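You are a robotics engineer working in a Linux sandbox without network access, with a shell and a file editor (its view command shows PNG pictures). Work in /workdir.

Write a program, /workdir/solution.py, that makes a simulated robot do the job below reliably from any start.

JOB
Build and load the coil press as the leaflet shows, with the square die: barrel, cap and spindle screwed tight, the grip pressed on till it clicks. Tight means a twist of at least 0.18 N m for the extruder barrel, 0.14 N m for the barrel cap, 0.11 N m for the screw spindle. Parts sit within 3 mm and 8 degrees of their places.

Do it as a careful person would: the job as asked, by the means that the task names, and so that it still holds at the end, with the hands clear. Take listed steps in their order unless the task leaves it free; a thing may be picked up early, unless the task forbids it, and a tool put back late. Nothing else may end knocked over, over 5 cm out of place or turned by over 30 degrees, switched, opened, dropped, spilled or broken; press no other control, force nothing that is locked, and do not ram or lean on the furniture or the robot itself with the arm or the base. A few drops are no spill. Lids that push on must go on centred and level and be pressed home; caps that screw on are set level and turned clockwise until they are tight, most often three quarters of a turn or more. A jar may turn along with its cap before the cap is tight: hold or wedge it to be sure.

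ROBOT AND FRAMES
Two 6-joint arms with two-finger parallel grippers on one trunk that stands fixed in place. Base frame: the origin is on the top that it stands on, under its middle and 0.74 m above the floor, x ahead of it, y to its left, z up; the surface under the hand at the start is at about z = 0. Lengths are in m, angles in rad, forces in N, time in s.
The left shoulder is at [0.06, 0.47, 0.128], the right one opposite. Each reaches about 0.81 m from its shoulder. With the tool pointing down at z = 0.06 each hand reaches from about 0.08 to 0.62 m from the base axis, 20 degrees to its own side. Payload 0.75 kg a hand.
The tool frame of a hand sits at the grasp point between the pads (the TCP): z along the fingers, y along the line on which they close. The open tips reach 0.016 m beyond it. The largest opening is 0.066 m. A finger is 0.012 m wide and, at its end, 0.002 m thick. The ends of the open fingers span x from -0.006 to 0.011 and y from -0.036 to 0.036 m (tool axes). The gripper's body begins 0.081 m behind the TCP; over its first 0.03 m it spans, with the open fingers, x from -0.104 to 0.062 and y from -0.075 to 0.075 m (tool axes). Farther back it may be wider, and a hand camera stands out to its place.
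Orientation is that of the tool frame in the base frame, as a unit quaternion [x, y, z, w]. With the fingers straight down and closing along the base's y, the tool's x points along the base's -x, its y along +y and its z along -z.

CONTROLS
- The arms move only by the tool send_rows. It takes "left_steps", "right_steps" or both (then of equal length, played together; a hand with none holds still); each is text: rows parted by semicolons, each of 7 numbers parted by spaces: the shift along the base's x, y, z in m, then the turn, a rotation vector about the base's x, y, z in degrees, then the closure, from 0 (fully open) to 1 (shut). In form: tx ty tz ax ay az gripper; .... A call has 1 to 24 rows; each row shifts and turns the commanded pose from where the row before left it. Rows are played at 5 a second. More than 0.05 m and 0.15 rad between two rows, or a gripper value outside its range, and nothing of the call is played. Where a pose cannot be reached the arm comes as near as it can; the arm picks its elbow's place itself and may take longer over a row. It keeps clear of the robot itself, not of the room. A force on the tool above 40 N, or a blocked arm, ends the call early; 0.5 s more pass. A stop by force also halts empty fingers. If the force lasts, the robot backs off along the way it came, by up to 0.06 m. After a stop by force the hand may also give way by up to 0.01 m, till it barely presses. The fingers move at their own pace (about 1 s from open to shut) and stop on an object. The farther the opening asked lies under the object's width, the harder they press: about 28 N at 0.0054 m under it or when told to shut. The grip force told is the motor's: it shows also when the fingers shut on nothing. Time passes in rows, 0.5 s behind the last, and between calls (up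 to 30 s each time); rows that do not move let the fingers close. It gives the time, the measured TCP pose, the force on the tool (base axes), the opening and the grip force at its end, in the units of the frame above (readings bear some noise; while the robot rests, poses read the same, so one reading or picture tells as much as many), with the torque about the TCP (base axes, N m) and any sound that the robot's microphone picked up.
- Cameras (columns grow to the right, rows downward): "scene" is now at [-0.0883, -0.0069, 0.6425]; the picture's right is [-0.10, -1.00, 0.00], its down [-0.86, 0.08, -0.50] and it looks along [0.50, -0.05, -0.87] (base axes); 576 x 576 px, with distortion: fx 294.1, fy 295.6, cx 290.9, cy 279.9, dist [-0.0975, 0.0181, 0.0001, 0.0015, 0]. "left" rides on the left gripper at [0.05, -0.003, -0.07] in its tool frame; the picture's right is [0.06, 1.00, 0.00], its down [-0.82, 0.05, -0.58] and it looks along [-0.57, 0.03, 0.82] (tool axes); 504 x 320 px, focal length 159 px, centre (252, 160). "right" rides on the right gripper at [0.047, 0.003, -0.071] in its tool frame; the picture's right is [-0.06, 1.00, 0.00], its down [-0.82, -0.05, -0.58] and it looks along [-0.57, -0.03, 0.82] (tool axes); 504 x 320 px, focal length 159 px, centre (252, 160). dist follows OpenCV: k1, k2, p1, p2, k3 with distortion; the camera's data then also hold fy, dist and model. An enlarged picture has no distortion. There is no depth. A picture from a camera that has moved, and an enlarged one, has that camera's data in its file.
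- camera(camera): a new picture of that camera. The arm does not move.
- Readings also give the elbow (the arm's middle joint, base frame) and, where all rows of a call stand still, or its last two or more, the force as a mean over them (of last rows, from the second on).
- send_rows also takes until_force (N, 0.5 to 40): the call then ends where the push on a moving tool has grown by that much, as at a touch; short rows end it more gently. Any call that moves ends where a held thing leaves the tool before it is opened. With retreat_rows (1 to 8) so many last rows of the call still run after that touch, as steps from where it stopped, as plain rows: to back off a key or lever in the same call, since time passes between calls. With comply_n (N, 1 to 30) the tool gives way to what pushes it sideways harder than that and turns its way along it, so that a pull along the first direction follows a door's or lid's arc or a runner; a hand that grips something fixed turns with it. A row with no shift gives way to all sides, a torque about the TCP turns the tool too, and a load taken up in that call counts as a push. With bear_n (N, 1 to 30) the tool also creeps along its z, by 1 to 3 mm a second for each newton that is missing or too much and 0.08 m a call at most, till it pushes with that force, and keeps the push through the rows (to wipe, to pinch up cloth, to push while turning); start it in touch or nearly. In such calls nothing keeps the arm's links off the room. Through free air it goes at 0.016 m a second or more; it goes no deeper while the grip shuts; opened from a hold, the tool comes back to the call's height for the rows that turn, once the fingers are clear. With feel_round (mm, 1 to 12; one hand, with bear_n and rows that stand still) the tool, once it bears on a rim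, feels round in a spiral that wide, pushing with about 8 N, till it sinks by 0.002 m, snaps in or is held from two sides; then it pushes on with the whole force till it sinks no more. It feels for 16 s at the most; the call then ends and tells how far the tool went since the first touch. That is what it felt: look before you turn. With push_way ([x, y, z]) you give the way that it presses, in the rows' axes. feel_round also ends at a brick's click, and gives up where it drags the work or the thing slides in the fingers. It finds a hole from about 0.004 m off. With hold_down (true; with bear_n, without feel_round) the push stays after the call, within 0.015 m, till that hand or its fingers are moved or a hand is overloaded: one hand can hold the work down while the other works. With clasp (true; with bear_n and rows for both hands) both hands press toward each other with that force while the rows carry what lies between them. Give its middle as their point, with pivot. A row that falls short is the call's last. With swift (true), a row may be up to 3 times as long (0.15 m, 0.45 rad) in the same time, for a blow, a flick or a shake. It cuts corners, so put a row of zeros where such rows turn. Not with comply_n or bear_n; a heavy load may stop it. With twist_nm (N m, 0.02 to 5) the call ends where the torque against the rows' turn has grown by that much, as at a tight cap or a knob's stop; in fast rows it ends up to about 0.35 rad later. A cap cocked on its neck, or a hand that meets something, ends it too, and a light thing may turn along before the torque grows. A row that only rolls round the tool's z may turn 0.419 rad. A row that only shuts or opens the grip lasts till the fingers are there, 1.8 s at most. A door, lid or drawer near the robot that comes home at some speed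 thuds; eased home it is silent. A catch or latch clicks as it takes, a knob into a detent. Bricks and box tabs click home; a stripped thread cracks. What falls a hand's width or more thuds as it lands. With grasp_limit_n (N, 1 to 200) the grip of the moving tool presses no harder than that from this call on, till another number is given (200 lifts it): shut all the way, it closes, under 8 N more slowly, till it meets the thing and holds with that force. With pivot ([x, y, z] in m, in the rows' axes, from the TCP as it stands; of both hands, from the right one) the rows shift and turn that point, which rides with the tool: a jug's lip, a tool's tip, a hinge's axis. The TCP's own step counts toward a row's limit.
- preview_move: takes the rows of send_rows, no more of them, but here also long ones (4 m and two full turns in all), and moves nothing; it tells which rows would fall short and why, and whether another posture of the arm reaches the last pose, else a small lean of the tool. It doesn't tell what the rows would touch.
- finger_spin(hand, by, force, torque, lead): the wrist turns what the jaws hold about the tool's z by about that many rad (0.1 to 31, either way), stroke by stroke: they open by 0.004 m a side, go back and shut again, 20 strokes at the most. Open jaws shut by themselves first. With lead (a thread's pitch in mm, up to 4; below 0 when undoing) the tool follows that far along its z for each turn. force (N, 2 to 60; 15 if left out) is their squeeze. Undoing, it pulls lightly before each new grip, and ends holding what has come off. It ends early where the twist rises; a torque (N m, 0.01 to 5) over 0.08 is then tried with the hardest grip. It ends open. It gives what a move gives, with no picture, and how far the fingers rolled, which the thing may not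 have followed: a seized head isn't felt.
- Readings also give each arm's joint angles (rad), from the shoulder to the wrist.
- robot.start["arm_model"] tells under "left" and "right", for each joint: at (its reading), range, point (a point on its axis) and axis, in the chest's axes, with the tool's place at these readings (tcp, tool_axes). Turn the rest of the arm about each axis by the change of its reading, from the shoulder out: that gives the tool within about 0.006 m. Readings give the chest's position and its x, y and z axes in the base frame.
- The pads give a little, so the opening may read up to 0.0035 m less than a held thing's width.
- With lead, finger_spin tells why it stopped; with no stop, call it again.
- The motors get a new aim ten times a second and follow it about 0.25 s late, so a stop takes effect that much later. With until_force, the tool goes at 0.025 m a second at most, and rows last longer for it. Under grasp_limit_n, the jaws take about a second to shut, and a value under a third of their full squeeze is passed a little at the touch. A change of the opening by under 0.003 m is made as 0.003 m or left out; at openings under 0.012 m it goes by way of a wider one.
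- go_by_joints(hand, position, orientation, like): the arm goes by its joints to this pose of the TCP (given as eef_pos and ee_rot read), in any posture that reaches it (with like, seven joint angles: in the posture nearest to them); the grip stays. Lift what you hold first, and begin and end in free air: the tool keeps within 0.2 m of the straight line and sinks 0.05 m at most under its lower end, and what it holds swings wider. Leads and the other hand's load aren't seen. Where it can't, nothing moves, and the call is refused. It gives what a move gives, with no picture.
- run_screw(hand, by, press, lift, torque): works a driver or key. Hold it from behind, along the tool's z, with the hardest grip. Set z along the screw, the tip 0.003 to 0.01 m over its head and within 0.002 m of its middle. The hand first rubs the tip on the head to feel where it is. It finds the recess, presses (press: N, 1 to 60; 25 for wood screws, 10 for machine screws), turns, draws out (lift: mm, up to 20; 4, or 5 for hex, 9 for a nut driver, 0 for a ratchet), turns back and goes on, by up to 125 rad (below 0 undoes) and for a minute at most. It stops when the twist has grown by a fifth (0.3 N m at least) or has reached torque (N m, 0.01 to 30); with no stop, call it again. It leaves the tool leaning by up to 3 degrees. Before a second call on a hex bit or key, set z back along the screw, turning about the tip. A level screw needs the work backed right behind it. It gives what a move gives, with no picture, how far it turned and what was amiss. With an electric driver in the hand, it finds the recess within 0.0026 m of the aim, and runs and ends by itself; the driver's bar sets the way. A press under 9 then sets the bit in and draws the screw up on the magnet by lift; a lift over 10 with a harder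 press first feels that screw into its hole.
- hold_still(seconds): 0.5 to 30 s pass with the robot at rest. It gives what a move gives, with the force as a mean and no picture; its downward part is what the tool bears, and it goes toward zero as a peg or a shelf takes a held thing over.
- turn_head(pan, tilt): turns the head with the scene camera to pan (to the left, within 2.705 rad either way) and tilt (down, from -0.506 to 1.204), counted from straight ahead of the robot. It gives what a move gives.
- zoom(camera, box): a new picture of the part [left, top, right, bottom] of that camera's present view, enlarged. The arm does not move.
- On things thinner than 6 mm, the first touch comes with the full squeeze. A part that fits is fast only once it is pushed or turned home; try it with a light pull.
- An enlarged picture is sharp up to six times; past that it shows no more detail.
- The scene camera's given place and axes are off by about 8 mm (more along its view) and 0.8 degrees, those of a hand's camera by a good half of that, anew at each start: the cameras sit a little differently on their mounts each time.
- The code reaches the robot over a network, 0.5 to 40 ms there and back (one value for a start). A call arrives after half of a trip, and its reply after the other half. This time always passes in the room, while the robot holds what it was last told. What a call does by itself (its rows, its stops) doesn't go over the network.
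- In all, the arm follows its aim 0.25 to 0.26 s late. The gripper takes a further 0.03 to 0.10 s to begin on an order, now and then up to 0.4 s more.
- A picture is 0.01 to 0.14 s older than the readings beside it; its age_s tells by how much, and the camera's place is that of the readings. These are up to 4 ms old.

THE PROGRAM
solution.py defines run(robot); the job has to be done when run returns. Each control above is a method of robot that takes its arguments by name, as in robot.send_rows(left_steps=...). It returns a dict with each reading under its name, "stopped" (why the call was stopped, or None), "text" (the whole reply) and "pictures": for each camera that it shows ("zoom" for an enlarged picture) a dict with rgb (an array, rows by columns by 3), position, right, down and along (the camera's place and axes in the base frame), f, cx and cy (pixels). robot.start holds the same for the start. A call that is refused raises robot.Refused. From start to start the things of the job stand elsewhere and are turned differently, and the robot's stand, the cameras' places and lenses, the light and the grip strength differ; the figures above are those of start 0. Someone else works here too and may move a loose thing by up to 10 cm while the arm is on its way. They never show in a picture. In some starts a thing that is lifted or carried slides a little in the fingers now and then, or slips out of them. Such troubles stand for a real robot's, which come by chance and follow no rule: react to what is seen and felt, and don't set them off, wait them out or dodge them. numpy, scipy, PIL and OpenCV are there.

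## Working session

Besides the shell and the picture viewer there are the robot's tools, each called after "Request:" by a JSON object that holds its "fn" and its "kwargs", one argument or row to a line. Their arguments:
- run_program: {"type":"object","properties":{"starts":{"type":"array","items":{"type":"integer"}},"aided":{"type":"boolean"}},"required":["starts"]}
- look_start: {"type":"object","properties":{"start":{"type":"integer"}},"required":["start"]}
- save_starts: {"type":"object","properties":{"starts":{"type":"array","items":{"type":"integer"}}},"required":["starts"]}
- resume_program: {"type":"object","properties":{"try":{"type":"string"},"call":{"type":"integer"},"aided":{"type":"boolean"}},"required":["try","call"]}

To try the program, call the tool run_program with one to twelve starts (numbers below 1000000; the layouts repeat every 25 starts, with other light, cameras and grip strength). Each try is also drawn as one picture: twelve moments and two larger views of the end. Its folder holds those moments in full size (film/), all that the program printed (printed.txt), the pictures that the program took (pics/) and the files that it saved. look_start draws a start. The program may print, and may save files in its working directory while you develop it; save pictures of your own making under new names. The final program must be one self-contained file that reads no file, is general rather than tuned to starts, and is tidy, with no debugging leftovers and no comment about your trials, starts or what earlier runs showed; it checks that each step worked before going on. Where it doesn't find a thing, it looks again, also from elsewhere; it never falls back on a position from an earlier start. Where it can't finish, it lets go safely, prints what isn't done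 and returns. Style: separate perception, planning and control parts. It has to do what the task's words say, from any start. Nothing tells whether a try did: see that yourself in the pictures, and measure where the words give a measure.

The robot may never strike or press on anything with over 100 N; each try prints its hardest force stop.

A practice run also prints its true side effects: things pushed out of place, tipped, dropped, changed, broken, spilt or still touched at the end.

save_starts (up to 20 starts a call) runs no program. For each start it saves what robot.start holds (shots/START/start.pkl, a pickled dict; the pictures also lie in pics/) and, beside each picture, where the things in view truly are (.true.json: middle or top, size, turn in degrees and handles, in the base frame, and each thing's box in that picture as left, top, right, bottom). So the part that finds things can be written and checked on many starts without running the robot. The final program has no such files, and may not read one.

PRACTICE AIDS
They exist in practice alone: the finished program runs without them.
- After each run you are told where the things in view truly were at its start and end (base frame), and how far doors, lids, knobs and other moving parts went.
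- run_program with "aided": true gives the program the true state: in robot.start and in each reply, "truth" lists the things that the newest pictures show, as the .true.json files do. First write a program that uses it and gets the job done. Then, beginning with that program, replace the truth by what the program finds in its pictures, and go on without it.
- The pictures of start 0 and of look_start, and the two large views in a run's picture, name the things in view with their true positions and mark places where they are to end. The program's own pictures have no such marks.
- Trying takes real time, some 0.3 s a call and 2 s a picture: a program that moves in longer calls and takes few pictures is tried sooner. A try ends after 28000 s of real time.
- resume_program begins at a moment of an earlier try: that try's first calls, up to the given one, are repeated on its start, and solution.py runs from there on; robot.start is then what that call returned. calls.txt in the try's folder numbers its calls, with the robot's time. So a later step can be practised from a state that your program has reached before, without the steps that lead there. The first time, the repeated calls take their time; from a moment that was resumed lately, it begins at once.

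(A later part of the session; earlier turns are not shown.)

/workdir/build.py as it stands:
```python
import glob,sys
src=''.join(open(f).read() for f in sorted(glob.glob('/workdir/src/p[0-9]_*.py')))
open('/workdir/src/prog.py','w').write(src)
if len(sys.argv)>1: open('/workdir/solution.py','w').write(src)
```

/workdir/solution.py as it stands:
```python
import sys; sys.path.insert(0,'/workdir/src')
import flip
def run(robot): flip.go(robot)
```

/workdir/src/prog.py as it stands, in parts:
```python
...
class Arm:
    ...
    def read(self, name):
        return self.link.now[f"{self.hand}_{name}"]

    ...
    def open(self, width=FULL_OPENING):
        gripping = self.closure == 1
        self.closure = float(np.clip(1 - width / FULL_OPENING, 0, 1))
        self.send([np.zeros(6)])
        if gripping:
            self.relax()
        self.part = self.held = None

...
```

```bash
cd /workdir && for r in 427 430 431 440; do echo == $r; sed -n '/checkpoint setup/,$p' runs/067_start$r/trace.txt | grep "PICK\|LAY\|>>\|STOP\|lies other" | cut -c1-150; done; grep "FETCHED" -A12 runs/067_start427/trace.txt | tail -14 | cut -c1-200
```

```text
== 427
#66 t210 >> FLIP black hand grip
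#79 t240 PICK l black hand grip cost 1.4 lean 60 tool [ 0.56  0.39 -0.73] -> [420.8 104.4 39.6](0.00 1.00 0.00)
#90 t261 LAY l black hand grip [420.8 104.4 39.6](0.00 1.00 0.00)
#119 t315 >> flip trouble no carry
#119 t315 >> now [411.0 101.5 42.1](-0.00 1.00 -0.03)
#135 t368 PICK l black hand grip cost 2.7 lean 40 tool [ 0.01 -0.77 -0.64] -> [422.0 14.4 12.0](0.00 0.00 1.00)
#145 t386 LAY l black hand grip [422.0 14.4 12.0](0.00 0.00 1.00)
#162 t428 PICK r black hand grip cost 1.1 lean 46 tool [-0.    0.72 -0.69] -> [534.1 -64.9 232.0](0.00 0.00 1.00)
#173 t444 >> FETCHED [420.2 6.4 52.7](0.01 0.02 1.00) TRUE mid-stand [-113.0 76.0 50.0] y163 t1
#173 t444 LAY r black hand grip [505.3 -244.6 12.0](0.00 0.00 1.00)
#181 t465 >> FLIP barrel cap
#189 t482 PICK l barrel cap cost 1.1 lean 52 tool [ 0.6   0.51 -0.62] -> [529.3 201.2 38.3](-0.87 -0.50 0.00)
#198 t498 LAY l barrel cap [529.3 201.2 38.3](-0.87 -0.50 0.00)
#213 t529 PICK l barrel cap cost 2.9 lean 49 tool [-0.4  -0.61 -0.68] -> [519.8 195.7 34.0](-0.00 0.00 -1.00)
#226 t551 LAY l barrel cap [519.8 195.7 34.0](-0.00 0.00 -1.00)
#234 t570 >> now [521.5 195.3 36.2](0.01 -0.01 -1.00)
#247 t614 PICK l barrel cap cost 2.4 lean 38 tool [ 0.44  0.42 -0.79] -> [422.0 25.4 38.3](-0.00 -1.00 0.00)
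#256 t634 LAY l barrel cap [422.0 25.4 38.3](-0.00 -1.00 0.00)
#273 t676 PICK r barrel cap cost 1.2 lean 46 tool [ 0.01  0.7  -0.71] -> [534.1 -64.9 162.0](0.00 0.00 1.00)
#282 t692 >> FETCHED [423.0 21.8 75.0](-0.03 -1.00 0.00) TRUE mid-stand [-111.0 77.0 61.0] y-1 t90
#282 t692 LAY r barrel cap [424.3 -165.6 12.0](0.00 0.00 1.00)
== 430
#67 t220 >> FLIP black hand grip
#79 t240 PICK l black hand grip cost 1.1 lean 40 tool [-0.   -0.64 -0.77] -> [499.0 185.4 39.6](0.00 1.00 0.00)
#89 t257 LAY l black hand grip [499.0 185.4 39.6](0.00 1.00 0.00)
#105 t287 PICK l black hand grip cost 2.8 lean -60 tool [ 0.29  0.54 -0.79] -> [518.4 235.7 32.0](-0.00 0.00 -1.00)
#114 t303 LAY l black hand grip [518.4 235.7 32.0](-0.00 0.00 -1.00)
#121 t319 >> now [519.5 235.0 32.3](-0.00 -0.00 -1.00)
#136 t368 PICK l black hand grip cost 2.2 lean 49 tool [-0.26 -0.71 -0.66] -> [422.1 -15.7 39.6](-0.00 -1.00 0.00)
#145 t383 LAY l black hand grip [422.1 -15.7 39.6](-0.00 -1.00 0.00)
#161 t425 PICK r black hand grip cost 1.0 lean 56 tool [-0.01  0.57 -0.82] -> [539.1 -26.7 232.0](0.00 0.00 1.00)
#169 t440 >> FETCHED [423.2 -18.9 83.6](0.01 -1.00 0.03) TRUE mid-stand [-117.0 -3.0 70.0] y0 t88
#169 t440 LAY r black hand grip [485.2 -244.8 12.0](0.00 0.00 1.00)
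#176 t456 >> FLIP barrel cap
#184 t476 PICK l barrel cap cost 1.5 lean 62 tool [ 0.64 -0.15 -0.75] -> [523.9 245.2 38.3](-0.50 -0.87 0.00)
#194 t494 LAY l barrel cap [523.9 245.2 38.3](-0.50 -0.87 0.00)
#208 t523 PICK l barrel cap cost 1.5 lean 38 tool [-0.26 -0.76 -0.6 ] -> [519.6 155.7 34.0](-0.00 -0.00 -1.00)
#218 t545 LAY l barrel cap [519.6 155.7 34.0](-0.00 -0.00 -1.00)
#225 t560 >> now [521.8 154.6 34.7](0.00 -0.01 -1.00)
#240 t608 PICK l barrel cap cost 2.8 lean 38 tool [ 0.06 -0.62 -0.78] -> [422.1 -14.7 38.3](-0.00 -1.00 0.00)
#251 t632 LAY l barrel cap [422.1 -14.7 38.3](-0.00 -1.00 0.00)
#267 t676 PICK r barrel cap cost 1.6 lean 52 tool [-0.01  0.63 -0.78] -> [539.1 -26.7 162.0](0.00 0.00 1.00)
#276 t692 >> FETCHED [424.2 -14.5 74.5](-0.01 -1.00 -0.01) TRUE mid-stand [-115.0 1.0 61.0] y0 t90
#276 t692 LAY r barrel cap [423.5 -125.7 12.0](0.00 0.00 1.00)
== 431
#65 t214 >> FLIP black hand grip
#75 t238 PICK l black hand grip cost 1.1 lean 40 tool [ 0.63  0.11 -0.77] -> [598.5 248.7 39.6](-0.87 -0.50 0.00)
#84 t253 LAY l black hand grip [598.5 248.7 39.6](-0.87 -0.50 0.00)
#99 t288 >> flip trouble no carry
#99 t288 >> now [605.1 247.9 42.1](-0.88 -0.47 -0.04)
#114 t341 PICK l black hand grip cost 2.5 lean 46 tool [ 0.64  0.34 -0.69] -> [441.4 8.8 12.0](0.00 0.00 1.00)
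#126 t361 LAY l black hand grip [441.4 8.8 12.0](0.00 0.00 1.00)
#145 t400 PICK r black hand grip cost 1.3 lean 52 tool [ 0.14  0.78 -0.62] -> [549.8 -54.7 232.0](0.00 0.00 1.00)
#154 t414 >> FETCHED [443.4 2.3 50.7](0.01 -0.00 1.00) TRUE mid-stand [-106.0 59.0 49.0] y176 t1
#154 t414 LAY r black hand grip [428.7 -351.0 12.0](0.00 0.00 1.00)
#161 t430 >> FLIP barrel cap
#168 t446 PICK l barrel cap cost 1.7 lean 56 tool [-0.28 -0.78 -0.56] -> [452.6 178.2 38.3](-0.50 -0.87 0.00)
#175 t459 >> flip trouble the barrel cap does not lie as it was seen
#175 t459 >> now [0.0 0.0 0.0](0.00 0.00 1.00)
#189 t509 PICK l barrel cap cost 2.7 lean 32 tool [ 0.46 -0.26 -0.85] -> [440.0 -31.2 12.0](0.00 0.00 1.00)
#198 t530 LAY l barrel cap [440.0 -31.2 12.0](0.00 0.00 1.00)
#211 t565 PICK r barrel cap cost 1.5 lean 52 tool [-0.    0.79 -0.62] -> [549.8 -54.7 162.0](0.00 0.00 1.00)
#219 t579 >> FETCHED [443.5 -32.6 49.5](0.00 0.01 1.00) TRUE mid-stand [-107.0 23.0 49.0] y-58 t1
#219 t579 LAY r barrel cap [439.3 -51.2 12.0](0.00 0.00 1.00)
== 440
#68 t220 >> FLIP black hand grip
#79 t235 PICK l black hand grip cost 1.3 lean 46 tool [ 0.37  0.38 -0.85] -> [494.1 202.8 39.6](0.50 0.87 0.00)
#87 t248 LAY l black hand grip [494.1 202.8 39.6](0.50 0.87 0.00)
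#104 t275 PICK l black hand grip cost 1.3 lean 38 tool [ 0.4   0.68 -0.61] -> [475.9 51.9 32.0](-0.00 0.00 -1.00)
#114 t298 LAY l black hand grip [475.9 51.9 32.0](-0.00 0.00 -1.00)
#122 t320 >> now [480.3 50.0 39.3](-0.04 0.00 -1.00)
#144 t383 PICK l black hand grip cost 5.6 lean -49 tool [ 0.07 -0.75 -0.66] -> [467.2 46.9 39.6](0.87 0.50 0.00)
#156 t405 LAY l black hand grip [467.2 46.9 39.6](0.87 0.50 0.00)
#174 t442 PICK l black hand grip cost 2.9 lean -65 tool [-0.21 -0.55 -0.81] -> [603.2 135.5 232.0](0.00 0.00 1.00)
#183 t461 >> FETCHED [471.7 48.3 79.1](0.87 0.49 0.06) TRUE mid-stand [-121.0 -86.0 69.0] y-48 t87
#183 t461 LAY l black hand grip [482.8 44.7 41.5](-0.69 0.72 -0.12)
#190 t475 >> FLIP barrel cap
#195 t479 PICK l barrel cap cost 1.4 lean 46 tool [ 0.72 -0.   -0.69] -> [413.1 -97.9 38.3](0.00 1.00 0.00)
#203 t496 LAY l barrel cap [413.1 -97.9 38.3](0.00 1.00 0.00)
#219 t534 PICK r barrel cap cost 1.0 lean 49 tool [ 0.    0.66 -0.75] -> [408.0 -346.8 34.0](0.00 -0.00 -1.00)
#227 t547 LAY r barrel cap [408.0 -346.8 34.0](0.00 -0.00 -1.00)
#235 t565 >> now [407.0 -346.7 34.9](0.00 0.00 -1.00)
#250 t607 PICK r barrel cap cost 3.0 lean 49 tool [-0.49  0.57 -0.66] -> [413.1 -97.9 38.3](0.00 1.00 0.00)
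#260 t631 LAY r barrel cap [413.1 -97.9 38.3](0.00 1.00 0.00)
#274 t669 PICK l barrel cap cost 1.8 lean 52 tool [ 0.16 -0.64 -0.75] -> [603.2 135.5 162.0](0.00 0.00 1.00)
#285 t691 >> FETCHED [417.8 -94.5 75.5](0.07 1.00 0.00) TRUE mid-stand [-179.0 -221.0 66.0] y177 t89
#285 t691 LAY l barrel cap [477.5 131.9 12.0](0.00 0.00 1.00)
#187 t482  c48 l barrel cap [481.7 152.5 12.3](0.01 -0.00 1.00) e0.86 c1.00 s0.88 d [-1.5 -1.6 -1.2] 0.9s mid-stand [-52.4 217.4 11.3] TRUE mid-stand [-49.0 219.0 11.0] y107 t0
#188 t482  c49 l barrel cap [485.8 156.8 38.7](-0.16 -0.28 -0.95) e0.42 c1.00 s0.29 d [2.3 1.3 4.9] 0.2s mid-stand [-50.1 218.6 16.3] TRUE mid-stand [-49.0 219.0 11.0] y107 t0
#189 t482  c50 l wooden block [437.2 213.4 11.2](-0.07 -0.00 1.00) e0.95 c0.80 s0.30 d [0.2 -1.8 0.5] 0.3s
#189 t482 flip carry 1.0789341115002125
#189 t482 PICK l barrel cap cost 1.1 lean 52 tool [ 0.6   0.51 -0.62] -> [529.3 201.2 38.3](-0.87 -0.50 0.00)
#193 t492  c51 l barrel cap [478.1 153.4 7.3](0.03 0.00 1.00) e0.90 c1.00 s0.87 d [-3.3 1.0 -5.0] 0.3s mid-stand [-55.7 218.3 6.3] TRUE mid-stand [-49.0 219.0 11.0] y107 t0
#196 t497 shut 200 op 52.1 F 32
--
#282 t692 >> FETCHED [423.0 21.8 75.0](-0.03 -1.00 0.00) TRUE mid-stand [-111.0 77.0 61.0] y-1 t90
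#282 t692   ferry right 5.2 s cost 2.8
#282 t692 LAY r barrel cap [424.3 -165.6 12.0](0.00 0.00 1.00)
#285 t708  c70 r barrel cap [426.5 -167.2 56.2](-0.00 0.02 1.00) e0.91 c1.00 s0.67 d [0.1 0.0 -0.0] 0.3s mid-stand [-107.6 -102.1 55.2] TRUE mid-stand [-109.0 -100.0 55.0] y-116 t1
#285 t708 held [14.1 0.0 21.8](-0.72 -0.00 -0.69) op 0.0525
#291 t722 end wall 536 cpu 213 {'turn_head': array([1.  , 0.33, 0.  ]), 'camera': array([1.  , 0.55, 0.  ]), 'send_rows': array([ 192.  ,  159.99, 2206.  ]), 'zoom': array([97.  , 33.33,  0.  ])}
```

```bash
cd /workdir; awk 'length>100 {print FILENAME": "FNR}' src/p[0-9]_*.py; python build.py x; wc solution.py; python -c "import ast;ast.parse(open('solution.py').read())"; python -c "import solution"
```

```text
  2464  14410 120585 solution.py
```

```bash
cd /workdir; cat src/p5_job.py
```

```text
# ======================================================================================
# Handling
# ======================================================================================

AREA = (-0.045, -0.6), (0.78, 0.6)      # the part of the table that the arms work on
COARSE, FINE = 0.003, 0.0008            # sizes of a pixel in views of all of it


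def in_area(point):
    return bool((point[:2] > AREA[0]).all() and (point[:2] < AREA[1]).all())


def leaning(pose, by, about, count=4):
    """The pose, and the pose tipped to several sides about a point."""
    return [pose] + [pose.turned(rot(by * heading(a)), about) for a in around(count)]


def matched(part, pose, seen):
    """A pose of a round part, moved onto a sighting of it without turning it about its axis."""
    seen = max(ends(part, seen), key=lambda end: end.axis @ pose.axis)
    axis = Z if seen.axis[2] > 0.994 else seen.axis
    middle = part.middle(pose)
    pose = pose.turned(turn_onto(pose.axis, axis), middle).shifted(part.middle(seen) - middle)
    if part is DIE:
        pose = pose @ Pose(rot_z(wrap((pose.inv @ seen).yaw, np.pi / 2)))
    return pose


def distinct(chain, tools, count):
    """The first few of some tool poses that differ clearly from each other."""
    chosen = []
    for tool in tools:
        if len(chosen) < count and all(
                joint_span(chain.inverse(tool), chain.inverse(other)) > 0.5 for other in chosen):
            chosen.append(tool)
    return chosen


class Workshop:
    """Finds, takes and lays down things with either arm, and keeps track of them."""

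    def __init__(self, robot):
        self.link = Link(robot)
        self.world = World()
        self.world.places[MAST] = Pose()
        self.arms = [Arm(self.link, "left"), Arm(self.link, "right")]
        self.scene = None
        self.cloths = None
        self.refuted = []       # parts, each with a point where a hand looked for it in vain
        self.last_seen = {}
        self.laid_down = []     # a part for each time that it was moved to another spot
        self.deeper = 0.0       # correction of a grasp's depth after the fingers have missed

    def planner(self, arm):
        return Planner(self.world, arm)

    def by_nearness(self, point):
        return sorted(self.arms, key=lambda arm: norm(arm.chain.shoulder - point))

    @property
    def builder(self):
        """The arm that reaches the press best."""
        return self.by_nearness(self.world.places[STAND].p)[0]

    def travel(self, arm, tool):
        for _ in range(3):
            if postures := self.planner(arm).route(arm.chain.inverse(tool)):
                if stopped := arm.travel(postures):
                    raise Trouble(stopped)
                return
            arm.line(self.planner(arm).escape())
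        raise Trouble(f"the {arm.hand} arm has no free way")

    def park(self, arm):
        if not arm.parked:
            side = np.sign(arm.chain.shoulder[1])
            self.travel(arm, arm.chain.facing(arm.chain.shoulder + [0.24, 0.12 * side, 0.15]))
            arm.parked = True

    def go(self, arm, tool):
        """Bring the tool to a pose through free air, with the other arm out of the way."""
        self.park(self.arms[arm is self.arms[0]])
        arm.parked = False
        self.travel(arm, tool)

    def set_up(self, pan):
        """Find everything with the head turned so, and tie both arms to what it sees."""
        self.link("turn_head", pan=pan, tilt=1.05)
        self.scene = View(self.link("camera", camera="scene")["pictures"]["scene"])
        self.find_furniture()
        self.survey()
        for arm in self.by_nearness(self.world.places[STAND].p)[::-1]:
            self.calibrate(arm)

    def photograph(self):
        """Enlarged views of the whole table from the head, with the arms aside."""
        for arm in self.arms:
            self.park(arm)
        xs, ys = (np.linspace(a, b, 2 + int((b - a) / 0.44)) for a, b in zip(*AREA))
        tiles = [np.array([(x, y, 0) for x in xs[i:i + 2] for y in ys[j:j + 2]])
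                 for i in range(len(xs) - 1) for j in range(len(ys) - 1)]
        return [take_view(self.link, "scene", self.scene, tile, 0.012) for tile in tiles]

    def table_view(self, views, grain):
        """The head's views joined to one of the table from above, the robot itself hidden."""
        table = overhead(views, *AREA, grain)
        table.hide([0.056 * heading(a) + back * X for a in around(12) for back in (0, -0.15)], 1)
        for arm in self.arms:
            table.hide(PEDESTAL.hull + arm.chain.shoulder * [1, 1, 0], 1)
        return table

    def find_furniture(self):
        """Find the leaflet and the board, and correct the scene camera's pose by the board."""
        views = self.photograph()
        leaflet = find_leaflet(self.table_view(views, COARSE))
        coarse, fine = overhead(views, *AREA, COARSE), overhead(views, *AREA, FINE)
        for table, face in product((coarse, fine), leaflet_faces(leaflet)):
            table.hide(face, 3)
        board = find_board(coarse, fine, np.append(np.mean(AREA, axis=0), 0))
        if board.score < 0.25:
            raise Trouble("the board is not in sight")
        level = Pose().turned(turn_onto(board.pose.axis, Z), self.scene.pose.p)
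        level = level.shifted(-level(board.pose.p)[2] * Z)
        for view in [self.scene, *views]:
            view.pose = level @ view.pose
        self.world.places[BOARD] = level @ board.pose
        self.world.places[LEAFLET] = find_leaflet(self.table_view(views, COARSE))

    def survey(self):
        """Find the press, the cloths and all loose parts from the head."""
        world, table = self.world, self.table_view(self.photograph(), FINE)
        self.hide_leaflet(table)
        stand = find_stand(table, world.press(), world.floor)
        if stand.edges > 0.35 and norm(stand.pose.p - world.places.get(STAND, Pose()).p) > 0.015:
            world.move_press(Pose(rot_z(stand.pose.yaw), [*stand.pose.p[:2], BOARD.height]))
        if STAND not in world.places:
            raise Trouble("the stand is not in sight")
        for part in [STAND, *world.built]:
            table.hide_body(part.shape, world.places[part])
        cloths, corner = find_cloths(table), table.on_level((0, 0), 0)
        world.places.pop(self.cloths, None)
        self.cloths = Part("cloths", None, Heap(cloths[::4, ::4], 4 * table.pixel_size(corner)))
        world.places[self.cloths] = Pose(rot_z(np.pi), corner)
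        table.hide_mask(cloths | find_floor(table))
        loose = [part for part in ORDER + BYSTANDERS if part not in world.built]
        for part, seen in find_parts(table, loose, world.floor, self.refuted).items():
            known = world.places.get(part)
            if not known or seen.score > 0.45 and part.apart(seen.pose, known) > 0.015:
                world.places[part] = seen.pose

    def hide_leaflet(self, view):
        for face in leaflet_faces(self.world.places[LEAFLET]):
            view.hide(face, 6)

    def search(self, part):
        """Look for a lost part: from the head, and then from the hands near where it last was."""
        world = self.world
        self.survey()
        if part in world.places and sum(other is part for other, _ in self.refuted) < 2:
            return
        last = self.last_seen.get(part, world.places[STAND].p)
        points = [np.array([x, y, 0]) for x in np.arange(0.03, 0.75, 0.17)
                  for y in np.arange(-0.425, 0.43, 0.17)]
        for point in sorted(points, key=lambda point: norm(point - last))[:12]:
            arm = self.by_nearness(point)[0]
            for tool in self.planner(arm).viewpoints(point, (0.2, 0.26))[:1]:
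                self.go(arm, tool)
                view = arm.look(point + 0.11 * np.array([X, -X, Y, -Y]))
                self.hide_leaflet(view)
                for other, pose in world.places.items():
                    if other is not part and other in [STAND, *ORDER, *BYSTANDERS]:
                        view.hide_body(other.shape, pose, 1)
                for seen in sorted(scan(view, part, world.floor), key=lambda seen: -seen.score):
                    if seen.sure and in_area(part.middle(seen.pose)):
                        world.places[part] = seen.pose
                        return
        if part not in world.places:
            self.refuted = []
            raise Trouble(f"the {part.name} is nowhere to be seen")

    def sight(self, arm, part, guesses, radius, shape=None, doubt=FREE):
        """Look for a part, or another shape in its frame, near some guessed poses."""
        colour = None if shape else part.colour
        shape = shape or part.shape
        outline = shape.hull[:32 * len(shape.tubes)]
        view = arm.look(np.vstack([guess(outline) for guess in guesses]), radius + 0.005,
                        arm.part is not part)
        seen = locate(view, shape, colour, guesses, radius, doubt, 12 if part in UNDERSIDES else 4)
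        if part is DIE and arm.part is not DIE:     # only its hole tells it from the empty boss
            seen.all_round *= min(judge(view, SQUARE_HOLE, None, seen.pose).edges / 0.65, 1)
        return seen

    def calibrate(self, arm):
        """Find the arm's joint zero errors by the stand, or else by another upright part."""
        for part in (STAND, CAP, RING, DIE, PISTON):
            pose = self.world.places.get(part)
            if pose and pose.axis[2] > 0.99:
                choices = self.planner(arm).viewpoints(pose.at(part.height), (0.08, 0.13, 0.2))
                if len(choices) >= 20 and self.calibrate_by(arm, part, choices):
                    return
        raise Trouble(f"the {arm.hand} hand's views do not agree with each other")

    def calibrate_by(self, arm, part, choices):
        """Look at a landmark from very different postures; returns whether the views agree."""
        pose, top = self.world.places[part], Pose(p=0.9 * part.height * Z)
        height = self.world.floor(pose.p) + (RAILS[part].height if part in RAILS else 0) + top.p[2]
        place = surveyed = self.scene.on_level(self.scene.project(pose(top.p)), height)
        taken, sightings, misfit = [], [], np.inf
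        while len(taken) < 12 and len(sightings) < 7:
            tool = choices[0] if not taken else max(choices, key=lambda tool: min(
                joint_span(arm.chain.inverse(tool), q) for q in taken) - arm.chain.strain(tool)
                - 5 * norm(tool.p - place))
            choices.remove(tool)
            taken.append(arm.chain.inverse(tool))
            self.go(arm, tool)
            if len(taken) == 1:
                arm.cast += colour_cast(arm.look(), self.world.places[BOARD])
            doubt = (0.07, 0.035, 0.02)[min(len(sightings), 2)]
            guess = Pose(rot_z(pose.yaw), place - top.p)
            seen = self.sight(arm, part, leaning(guess, 1.5 * doubt, place), doubt)
            if seen.edges > 0.55 and seen.colour > 0.3:
                sightings.append((arm.q - arm.offsets, arm.pose.inv @ seen.pose @ top))
                arm.offsets, place, misfit = fit_offsets(arm.chain, sightings, surveyed)
        agree = len(sightings) >= 4 and misfit < 2 and norm(surveyed - place) < 0.04
        if agree:
            arm.rebase(surveyed - place)
        else:
            arm.offsets = np.zeros(6)
        return agree

    def make_out(self, arm, part, middle):
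        """The pose of a loose part near a point, whichever way it rests; None if it is not seen."""
        guesses, seen = attitudes(part, middle, True), Sighting(None)
        for farther, doubt in ((0, RESTING), (0, FREE), (-0.09, FREE), (0.09, FREE))[part.stands:]:
            if not seen.sure or part.stands and seen.edges < 0.7:
                shifted = [guess.shifted(farther * (middle - arm.eye)) for guess in guesses]
                seen = max(seen, self.sight(arm, part, shifted, 0.03, doubt=doubt),
                           key=lambda seen: (seen.sure, seen.score))
        if not (seen.sure and in_area(part.middle(seen.pose))):
            return None
        pose = max(ends(part, seen.pose), key=lambda end: end.axis[2])
        if part.stands and 0.5 < pose.axis[2] < 0.994:      # a tilt shows poorly from above
            guesses = [pose.turned(turn_onto(pose.axis, Z), pose.at(share * part.height))
                       for share in (0.5, 1)]
            upright = self.sight(arm, part, guesses, 0.005, doubt=UPRIGHT)
            leeway = 0.1 if seen.edges > 0.65 else 0.2
            if upright.edges > seen.edges - (leeway if self.world.may_lean(part, pose) else 0.3):
                pose = upright.pose
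        self.last_seen[part] = part.middle(pose)
        return self.world.rested(part, matched(part, pose, pose), arm.eye, 0.002)

    def recognise(self, arm, part, middle):
        """Like make_out, but it also tells the underside of the cap or the grip from the top.

        That takes a view of one end; the black grip also has to show its side.
        """
        pose = self.make_out(arm, part, middle)
        if not pose or part not in UNDERSIDES:
            return pose

        def amiss(tool):
            facing = abs(unit(tool(arm.mount.p) - part.middle(pose)) @ pose.axis)
            return max(0.55 - facing, (facing - 0.85) * (part is GRIP), 0)

        if amiss(arm.pose):
            tools = self.planner(arm).viewpoints(part.middle(pose))
            self.go(arm, min([arm.pose, *tools], key=amiss))
            pose = self.make_out(arm, part, part.middle(pose)) or pose
        near, far = sorted([pose, part.flipped(pose)], key=lambda end: norm(end.p - arm.eye))
        hollow = self.sight(arm, part, [near], 0.005, UNDERSIDES[part], CLOSE).score > 0.65
        return near if hollow else far

    def find(self, arm, part):
        """Look at a loose part and its neighbours from close by, from elsewhere if need be."""
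        places = self.world.places
        middle = part.middle(places[part])
        self.last_seen.setdefault(part, middle)
        arm.open()
        for tool in distinct(arm.chain, self.planner(arm).viewpoints(middle), 2):
            self.go(arm, tool)
            if pose := self.recognise(arm, part, middle):
                places[part] = pose
                for other in self.world.neighbours(part, 0.03):
                    seen = self.sight(arm, other, [places[other]], 0.012)
                    if seen.sure:
                        places[other] = self.world.rested(other, seen.pose, arm.eye, 0.002)
                    elif other in self.world.neighbours(part, -0.004):
                        self.forget(other)
                return
            self.world.mishaps.append(tool)
        self.forget(part)
        raise Trouble(f"the {part.name} is not where it was seen")

    def forget(self, part):
        """Note that a part is not at its supposed place."""
        self.refuted.append((part, part.middle(self.world.places.pop(part))))

    def pick(self, arm, part, carry):
        """Take a part up; returns false if from right above it turns out to lie differently."""
        world, tool = self.world, carry.source @ carry.grasp
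        arm.open(carry.opening)
        self.go(arm, tool.shifted(HOVER * Z))
        world.mishaps.append(tool)      # until the part is in the fingers
        seen = self.sight(arm, part, [carry.source], 0.01, part.shape)
        agrees = part.apart(seen.pose, carry.source) < 0.005
        if not (seen.sure or agrees and seen.edges > 0.4):
            del world.places[part]
            if pose := self.recognise(arm, part, part.middle(carry.source)):
                world.places[part] = pose
                return False
            raise Trouble(f"the {part.name} does not lie as it was seen")
        source = matched(part, carry.source, seen.pose)
        if unit(arm.eye - part.middle(source))[2] > 0.7:    # from above, its height shows poorly
            source = world.rested(part, source, arm.eye, 0.006)
        world.places[part] = source
        if angle_between(source.axis, carry.source.axis) > 0.25:
            return False
        tool = (source @ carry.grasp).shifted(-self.deeper * Z)
        arm.line(tool.shifted(0.003 * Z))
        arm.settle(tool, aside=0.0015, height=0.001 if part is RING else 0.0015, tilt=0.03)
        if norm(arm.pose(PINCH) - tool(PINCH)) > 0.008:
            self.let_go(arm, part)
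            raise Trouble(f"the fingers did not get down to the {part.name}")
        arm.shut(part.squeeze)
        if not -0.004 < arm.opening - part.width < max(0.1 * part.width, 0.002):
            with_rail = part in RAILS and arm.opening > part.width
            self.deeper = wrap(self.deeper + (-0.0015 if with_rail else 0.0015), 0.0075)
            self.let_go(arm, part)
            raise Trouble(f"the fingers missed the {part.name}")
        self.deeper, world.mishaps = 0.0, []
        arm.part, arm.held = part, arm.pose.inv @ source
        del world.places[part]
        self.refuted = [pair for pair in self.refuted if pair[0] is not part]
        if part in RAILS:
            world.places.setdefault(RAILS[part], Pose(world.places[BOARD].R, source.at(-0.008)))
        arm.line(tool.shifted(HOVER * Z))
        self.check_load(arm)
        return True

    def check_load(self, arm):
        """Measure how the part sits in the fingers now: it may have slid or slipped out."""
        part, pose = arm.part, arm.load
        self.last_seen[part] = pose.p
        if arm.opening < part.width - 0.0045 and part is not SPINDLE or arm.opening < 0.002:
            arm.open()
            raise Trouble(f"the {part.name} slipped out of the fingers")
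        seen = self.sight(arm, part, [pose], 0.004, part.shape)
        if seen.edges < (0.5 if part is SPINDLE else 0.6):
            pivoted = [pose.turned(rot(angle * arm.pose.R[:, 1]), arm.pose(PINCH))
                       for angle in np.arange(-0.75, 0.76, 0.15)]
            other = self.sight(arm, part, pivoted, 0.015, part.shape)
            seen = other if other.score > seen.score + 0.06 else seen
        if seen.edges > 0.45:
            arm.held = arm.pose.inv @ seen.pose @ Pose(rot_z(
                0 if part is DIE else (seen.pose.inv @ pose).yaw))

    def let_go(self, arm, part):
        """Open the fingers and draw the hand up, clear of the part."""
        arm.open(approach_width(part, 0.014))
        arm.line(arm.pose.shifted(0.035 * Z - 0.01 * arm.pose.axis))

    def lay_down(self, arm, carry):
        part, tool = arm.part, carry.target @ carry.grasp
        self.go(arm, tool.shifted(HOVER * Z))
        self.check_load(arm)
        level = arm.carrying(carry.target, tool)
        if self.planner(arm).has_room(part, level.shifted(0.004 * Z)):
            tool = level
        above = (tool @ arm.held)(part.shape.hull)[:, 2].min() - self.world.floor(carry.target.p)
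        arm.line(tool.shifted((0.006 - above) * Z))
        arm.line(tool.shifted((-0.002 - above) * Z), 0.002)
        self.world.places[part] = arm.load
        self.laid_down.append(part)
        self.let_go(arm, part)

    def put_aside(self, arm):
        """Lay what an arm holds on the board: ready for a new grasp, or else just as it is held."""
        carry = ferrying(self.world, arm.part, arm, self.builder)
        if carry.cost == np.inf:
            carry = self.planner(arm).unloading()
        self.lay_down(arm, carry)

    def choose(self, arm, part, easy):
        """The best way for an arm to carry a loose part, and whether that leads to the press."""
        direct = self.planner(arm).delivery(part, self.world.places[part])
        if direct.cost > easy:
            staged = ferrying(self.world, part, arm, self.builder, direct.cost + 0.5)
            if staged.cost < np.inf:
                return staged, False
        return direct, True

    def take(self, part, easy):
        """Take a loose part in a grasp that reaches the press, or lay it where one does.

        A way to the press that costs no more than easy is taken at once.
        """
        source = self.world.places[part]
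        costs = {arm: self.planner(arm).delivery(part, source).cost for arm in self.arms}
        arms = [arm for arm in self.by_nearness(source.p)
                if self.planner(arm).viewpoints(part.middle(source))]
        for arm in sorted(arms, key=lambda arm: min(costs[arm], easy)):
            self.find(arm, part)
            for _ in range(2):
                carry, direct = self.choose(arm, part, easy)
                if carry.cost == np.inf:
                    break
                if self.pick(arm, part, carry):
                    return None if direct else self.lay_down(arm, carry)
        self.cloths.shape.give += 0.008
        if not arms:
            self.forget(part)
        raise Trouble(f"no hand can take the {part.name} as it lies")

    def fetch(self, part):
        """Returns the arm that then holds the part, ready for the press."""
        for moves in range(5):
            for arm in self.arms:
                if arm.part is part:
                    return arm
            if self.laid_down.count(part) >= 8:
                break
            if part not in self.world.places:
                self.search(part)
            self.take(part, 2.1 + 0.6 * moves ** 2)
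        raise Trouble(f"no grasp of the {part.name} reaches the press")
```

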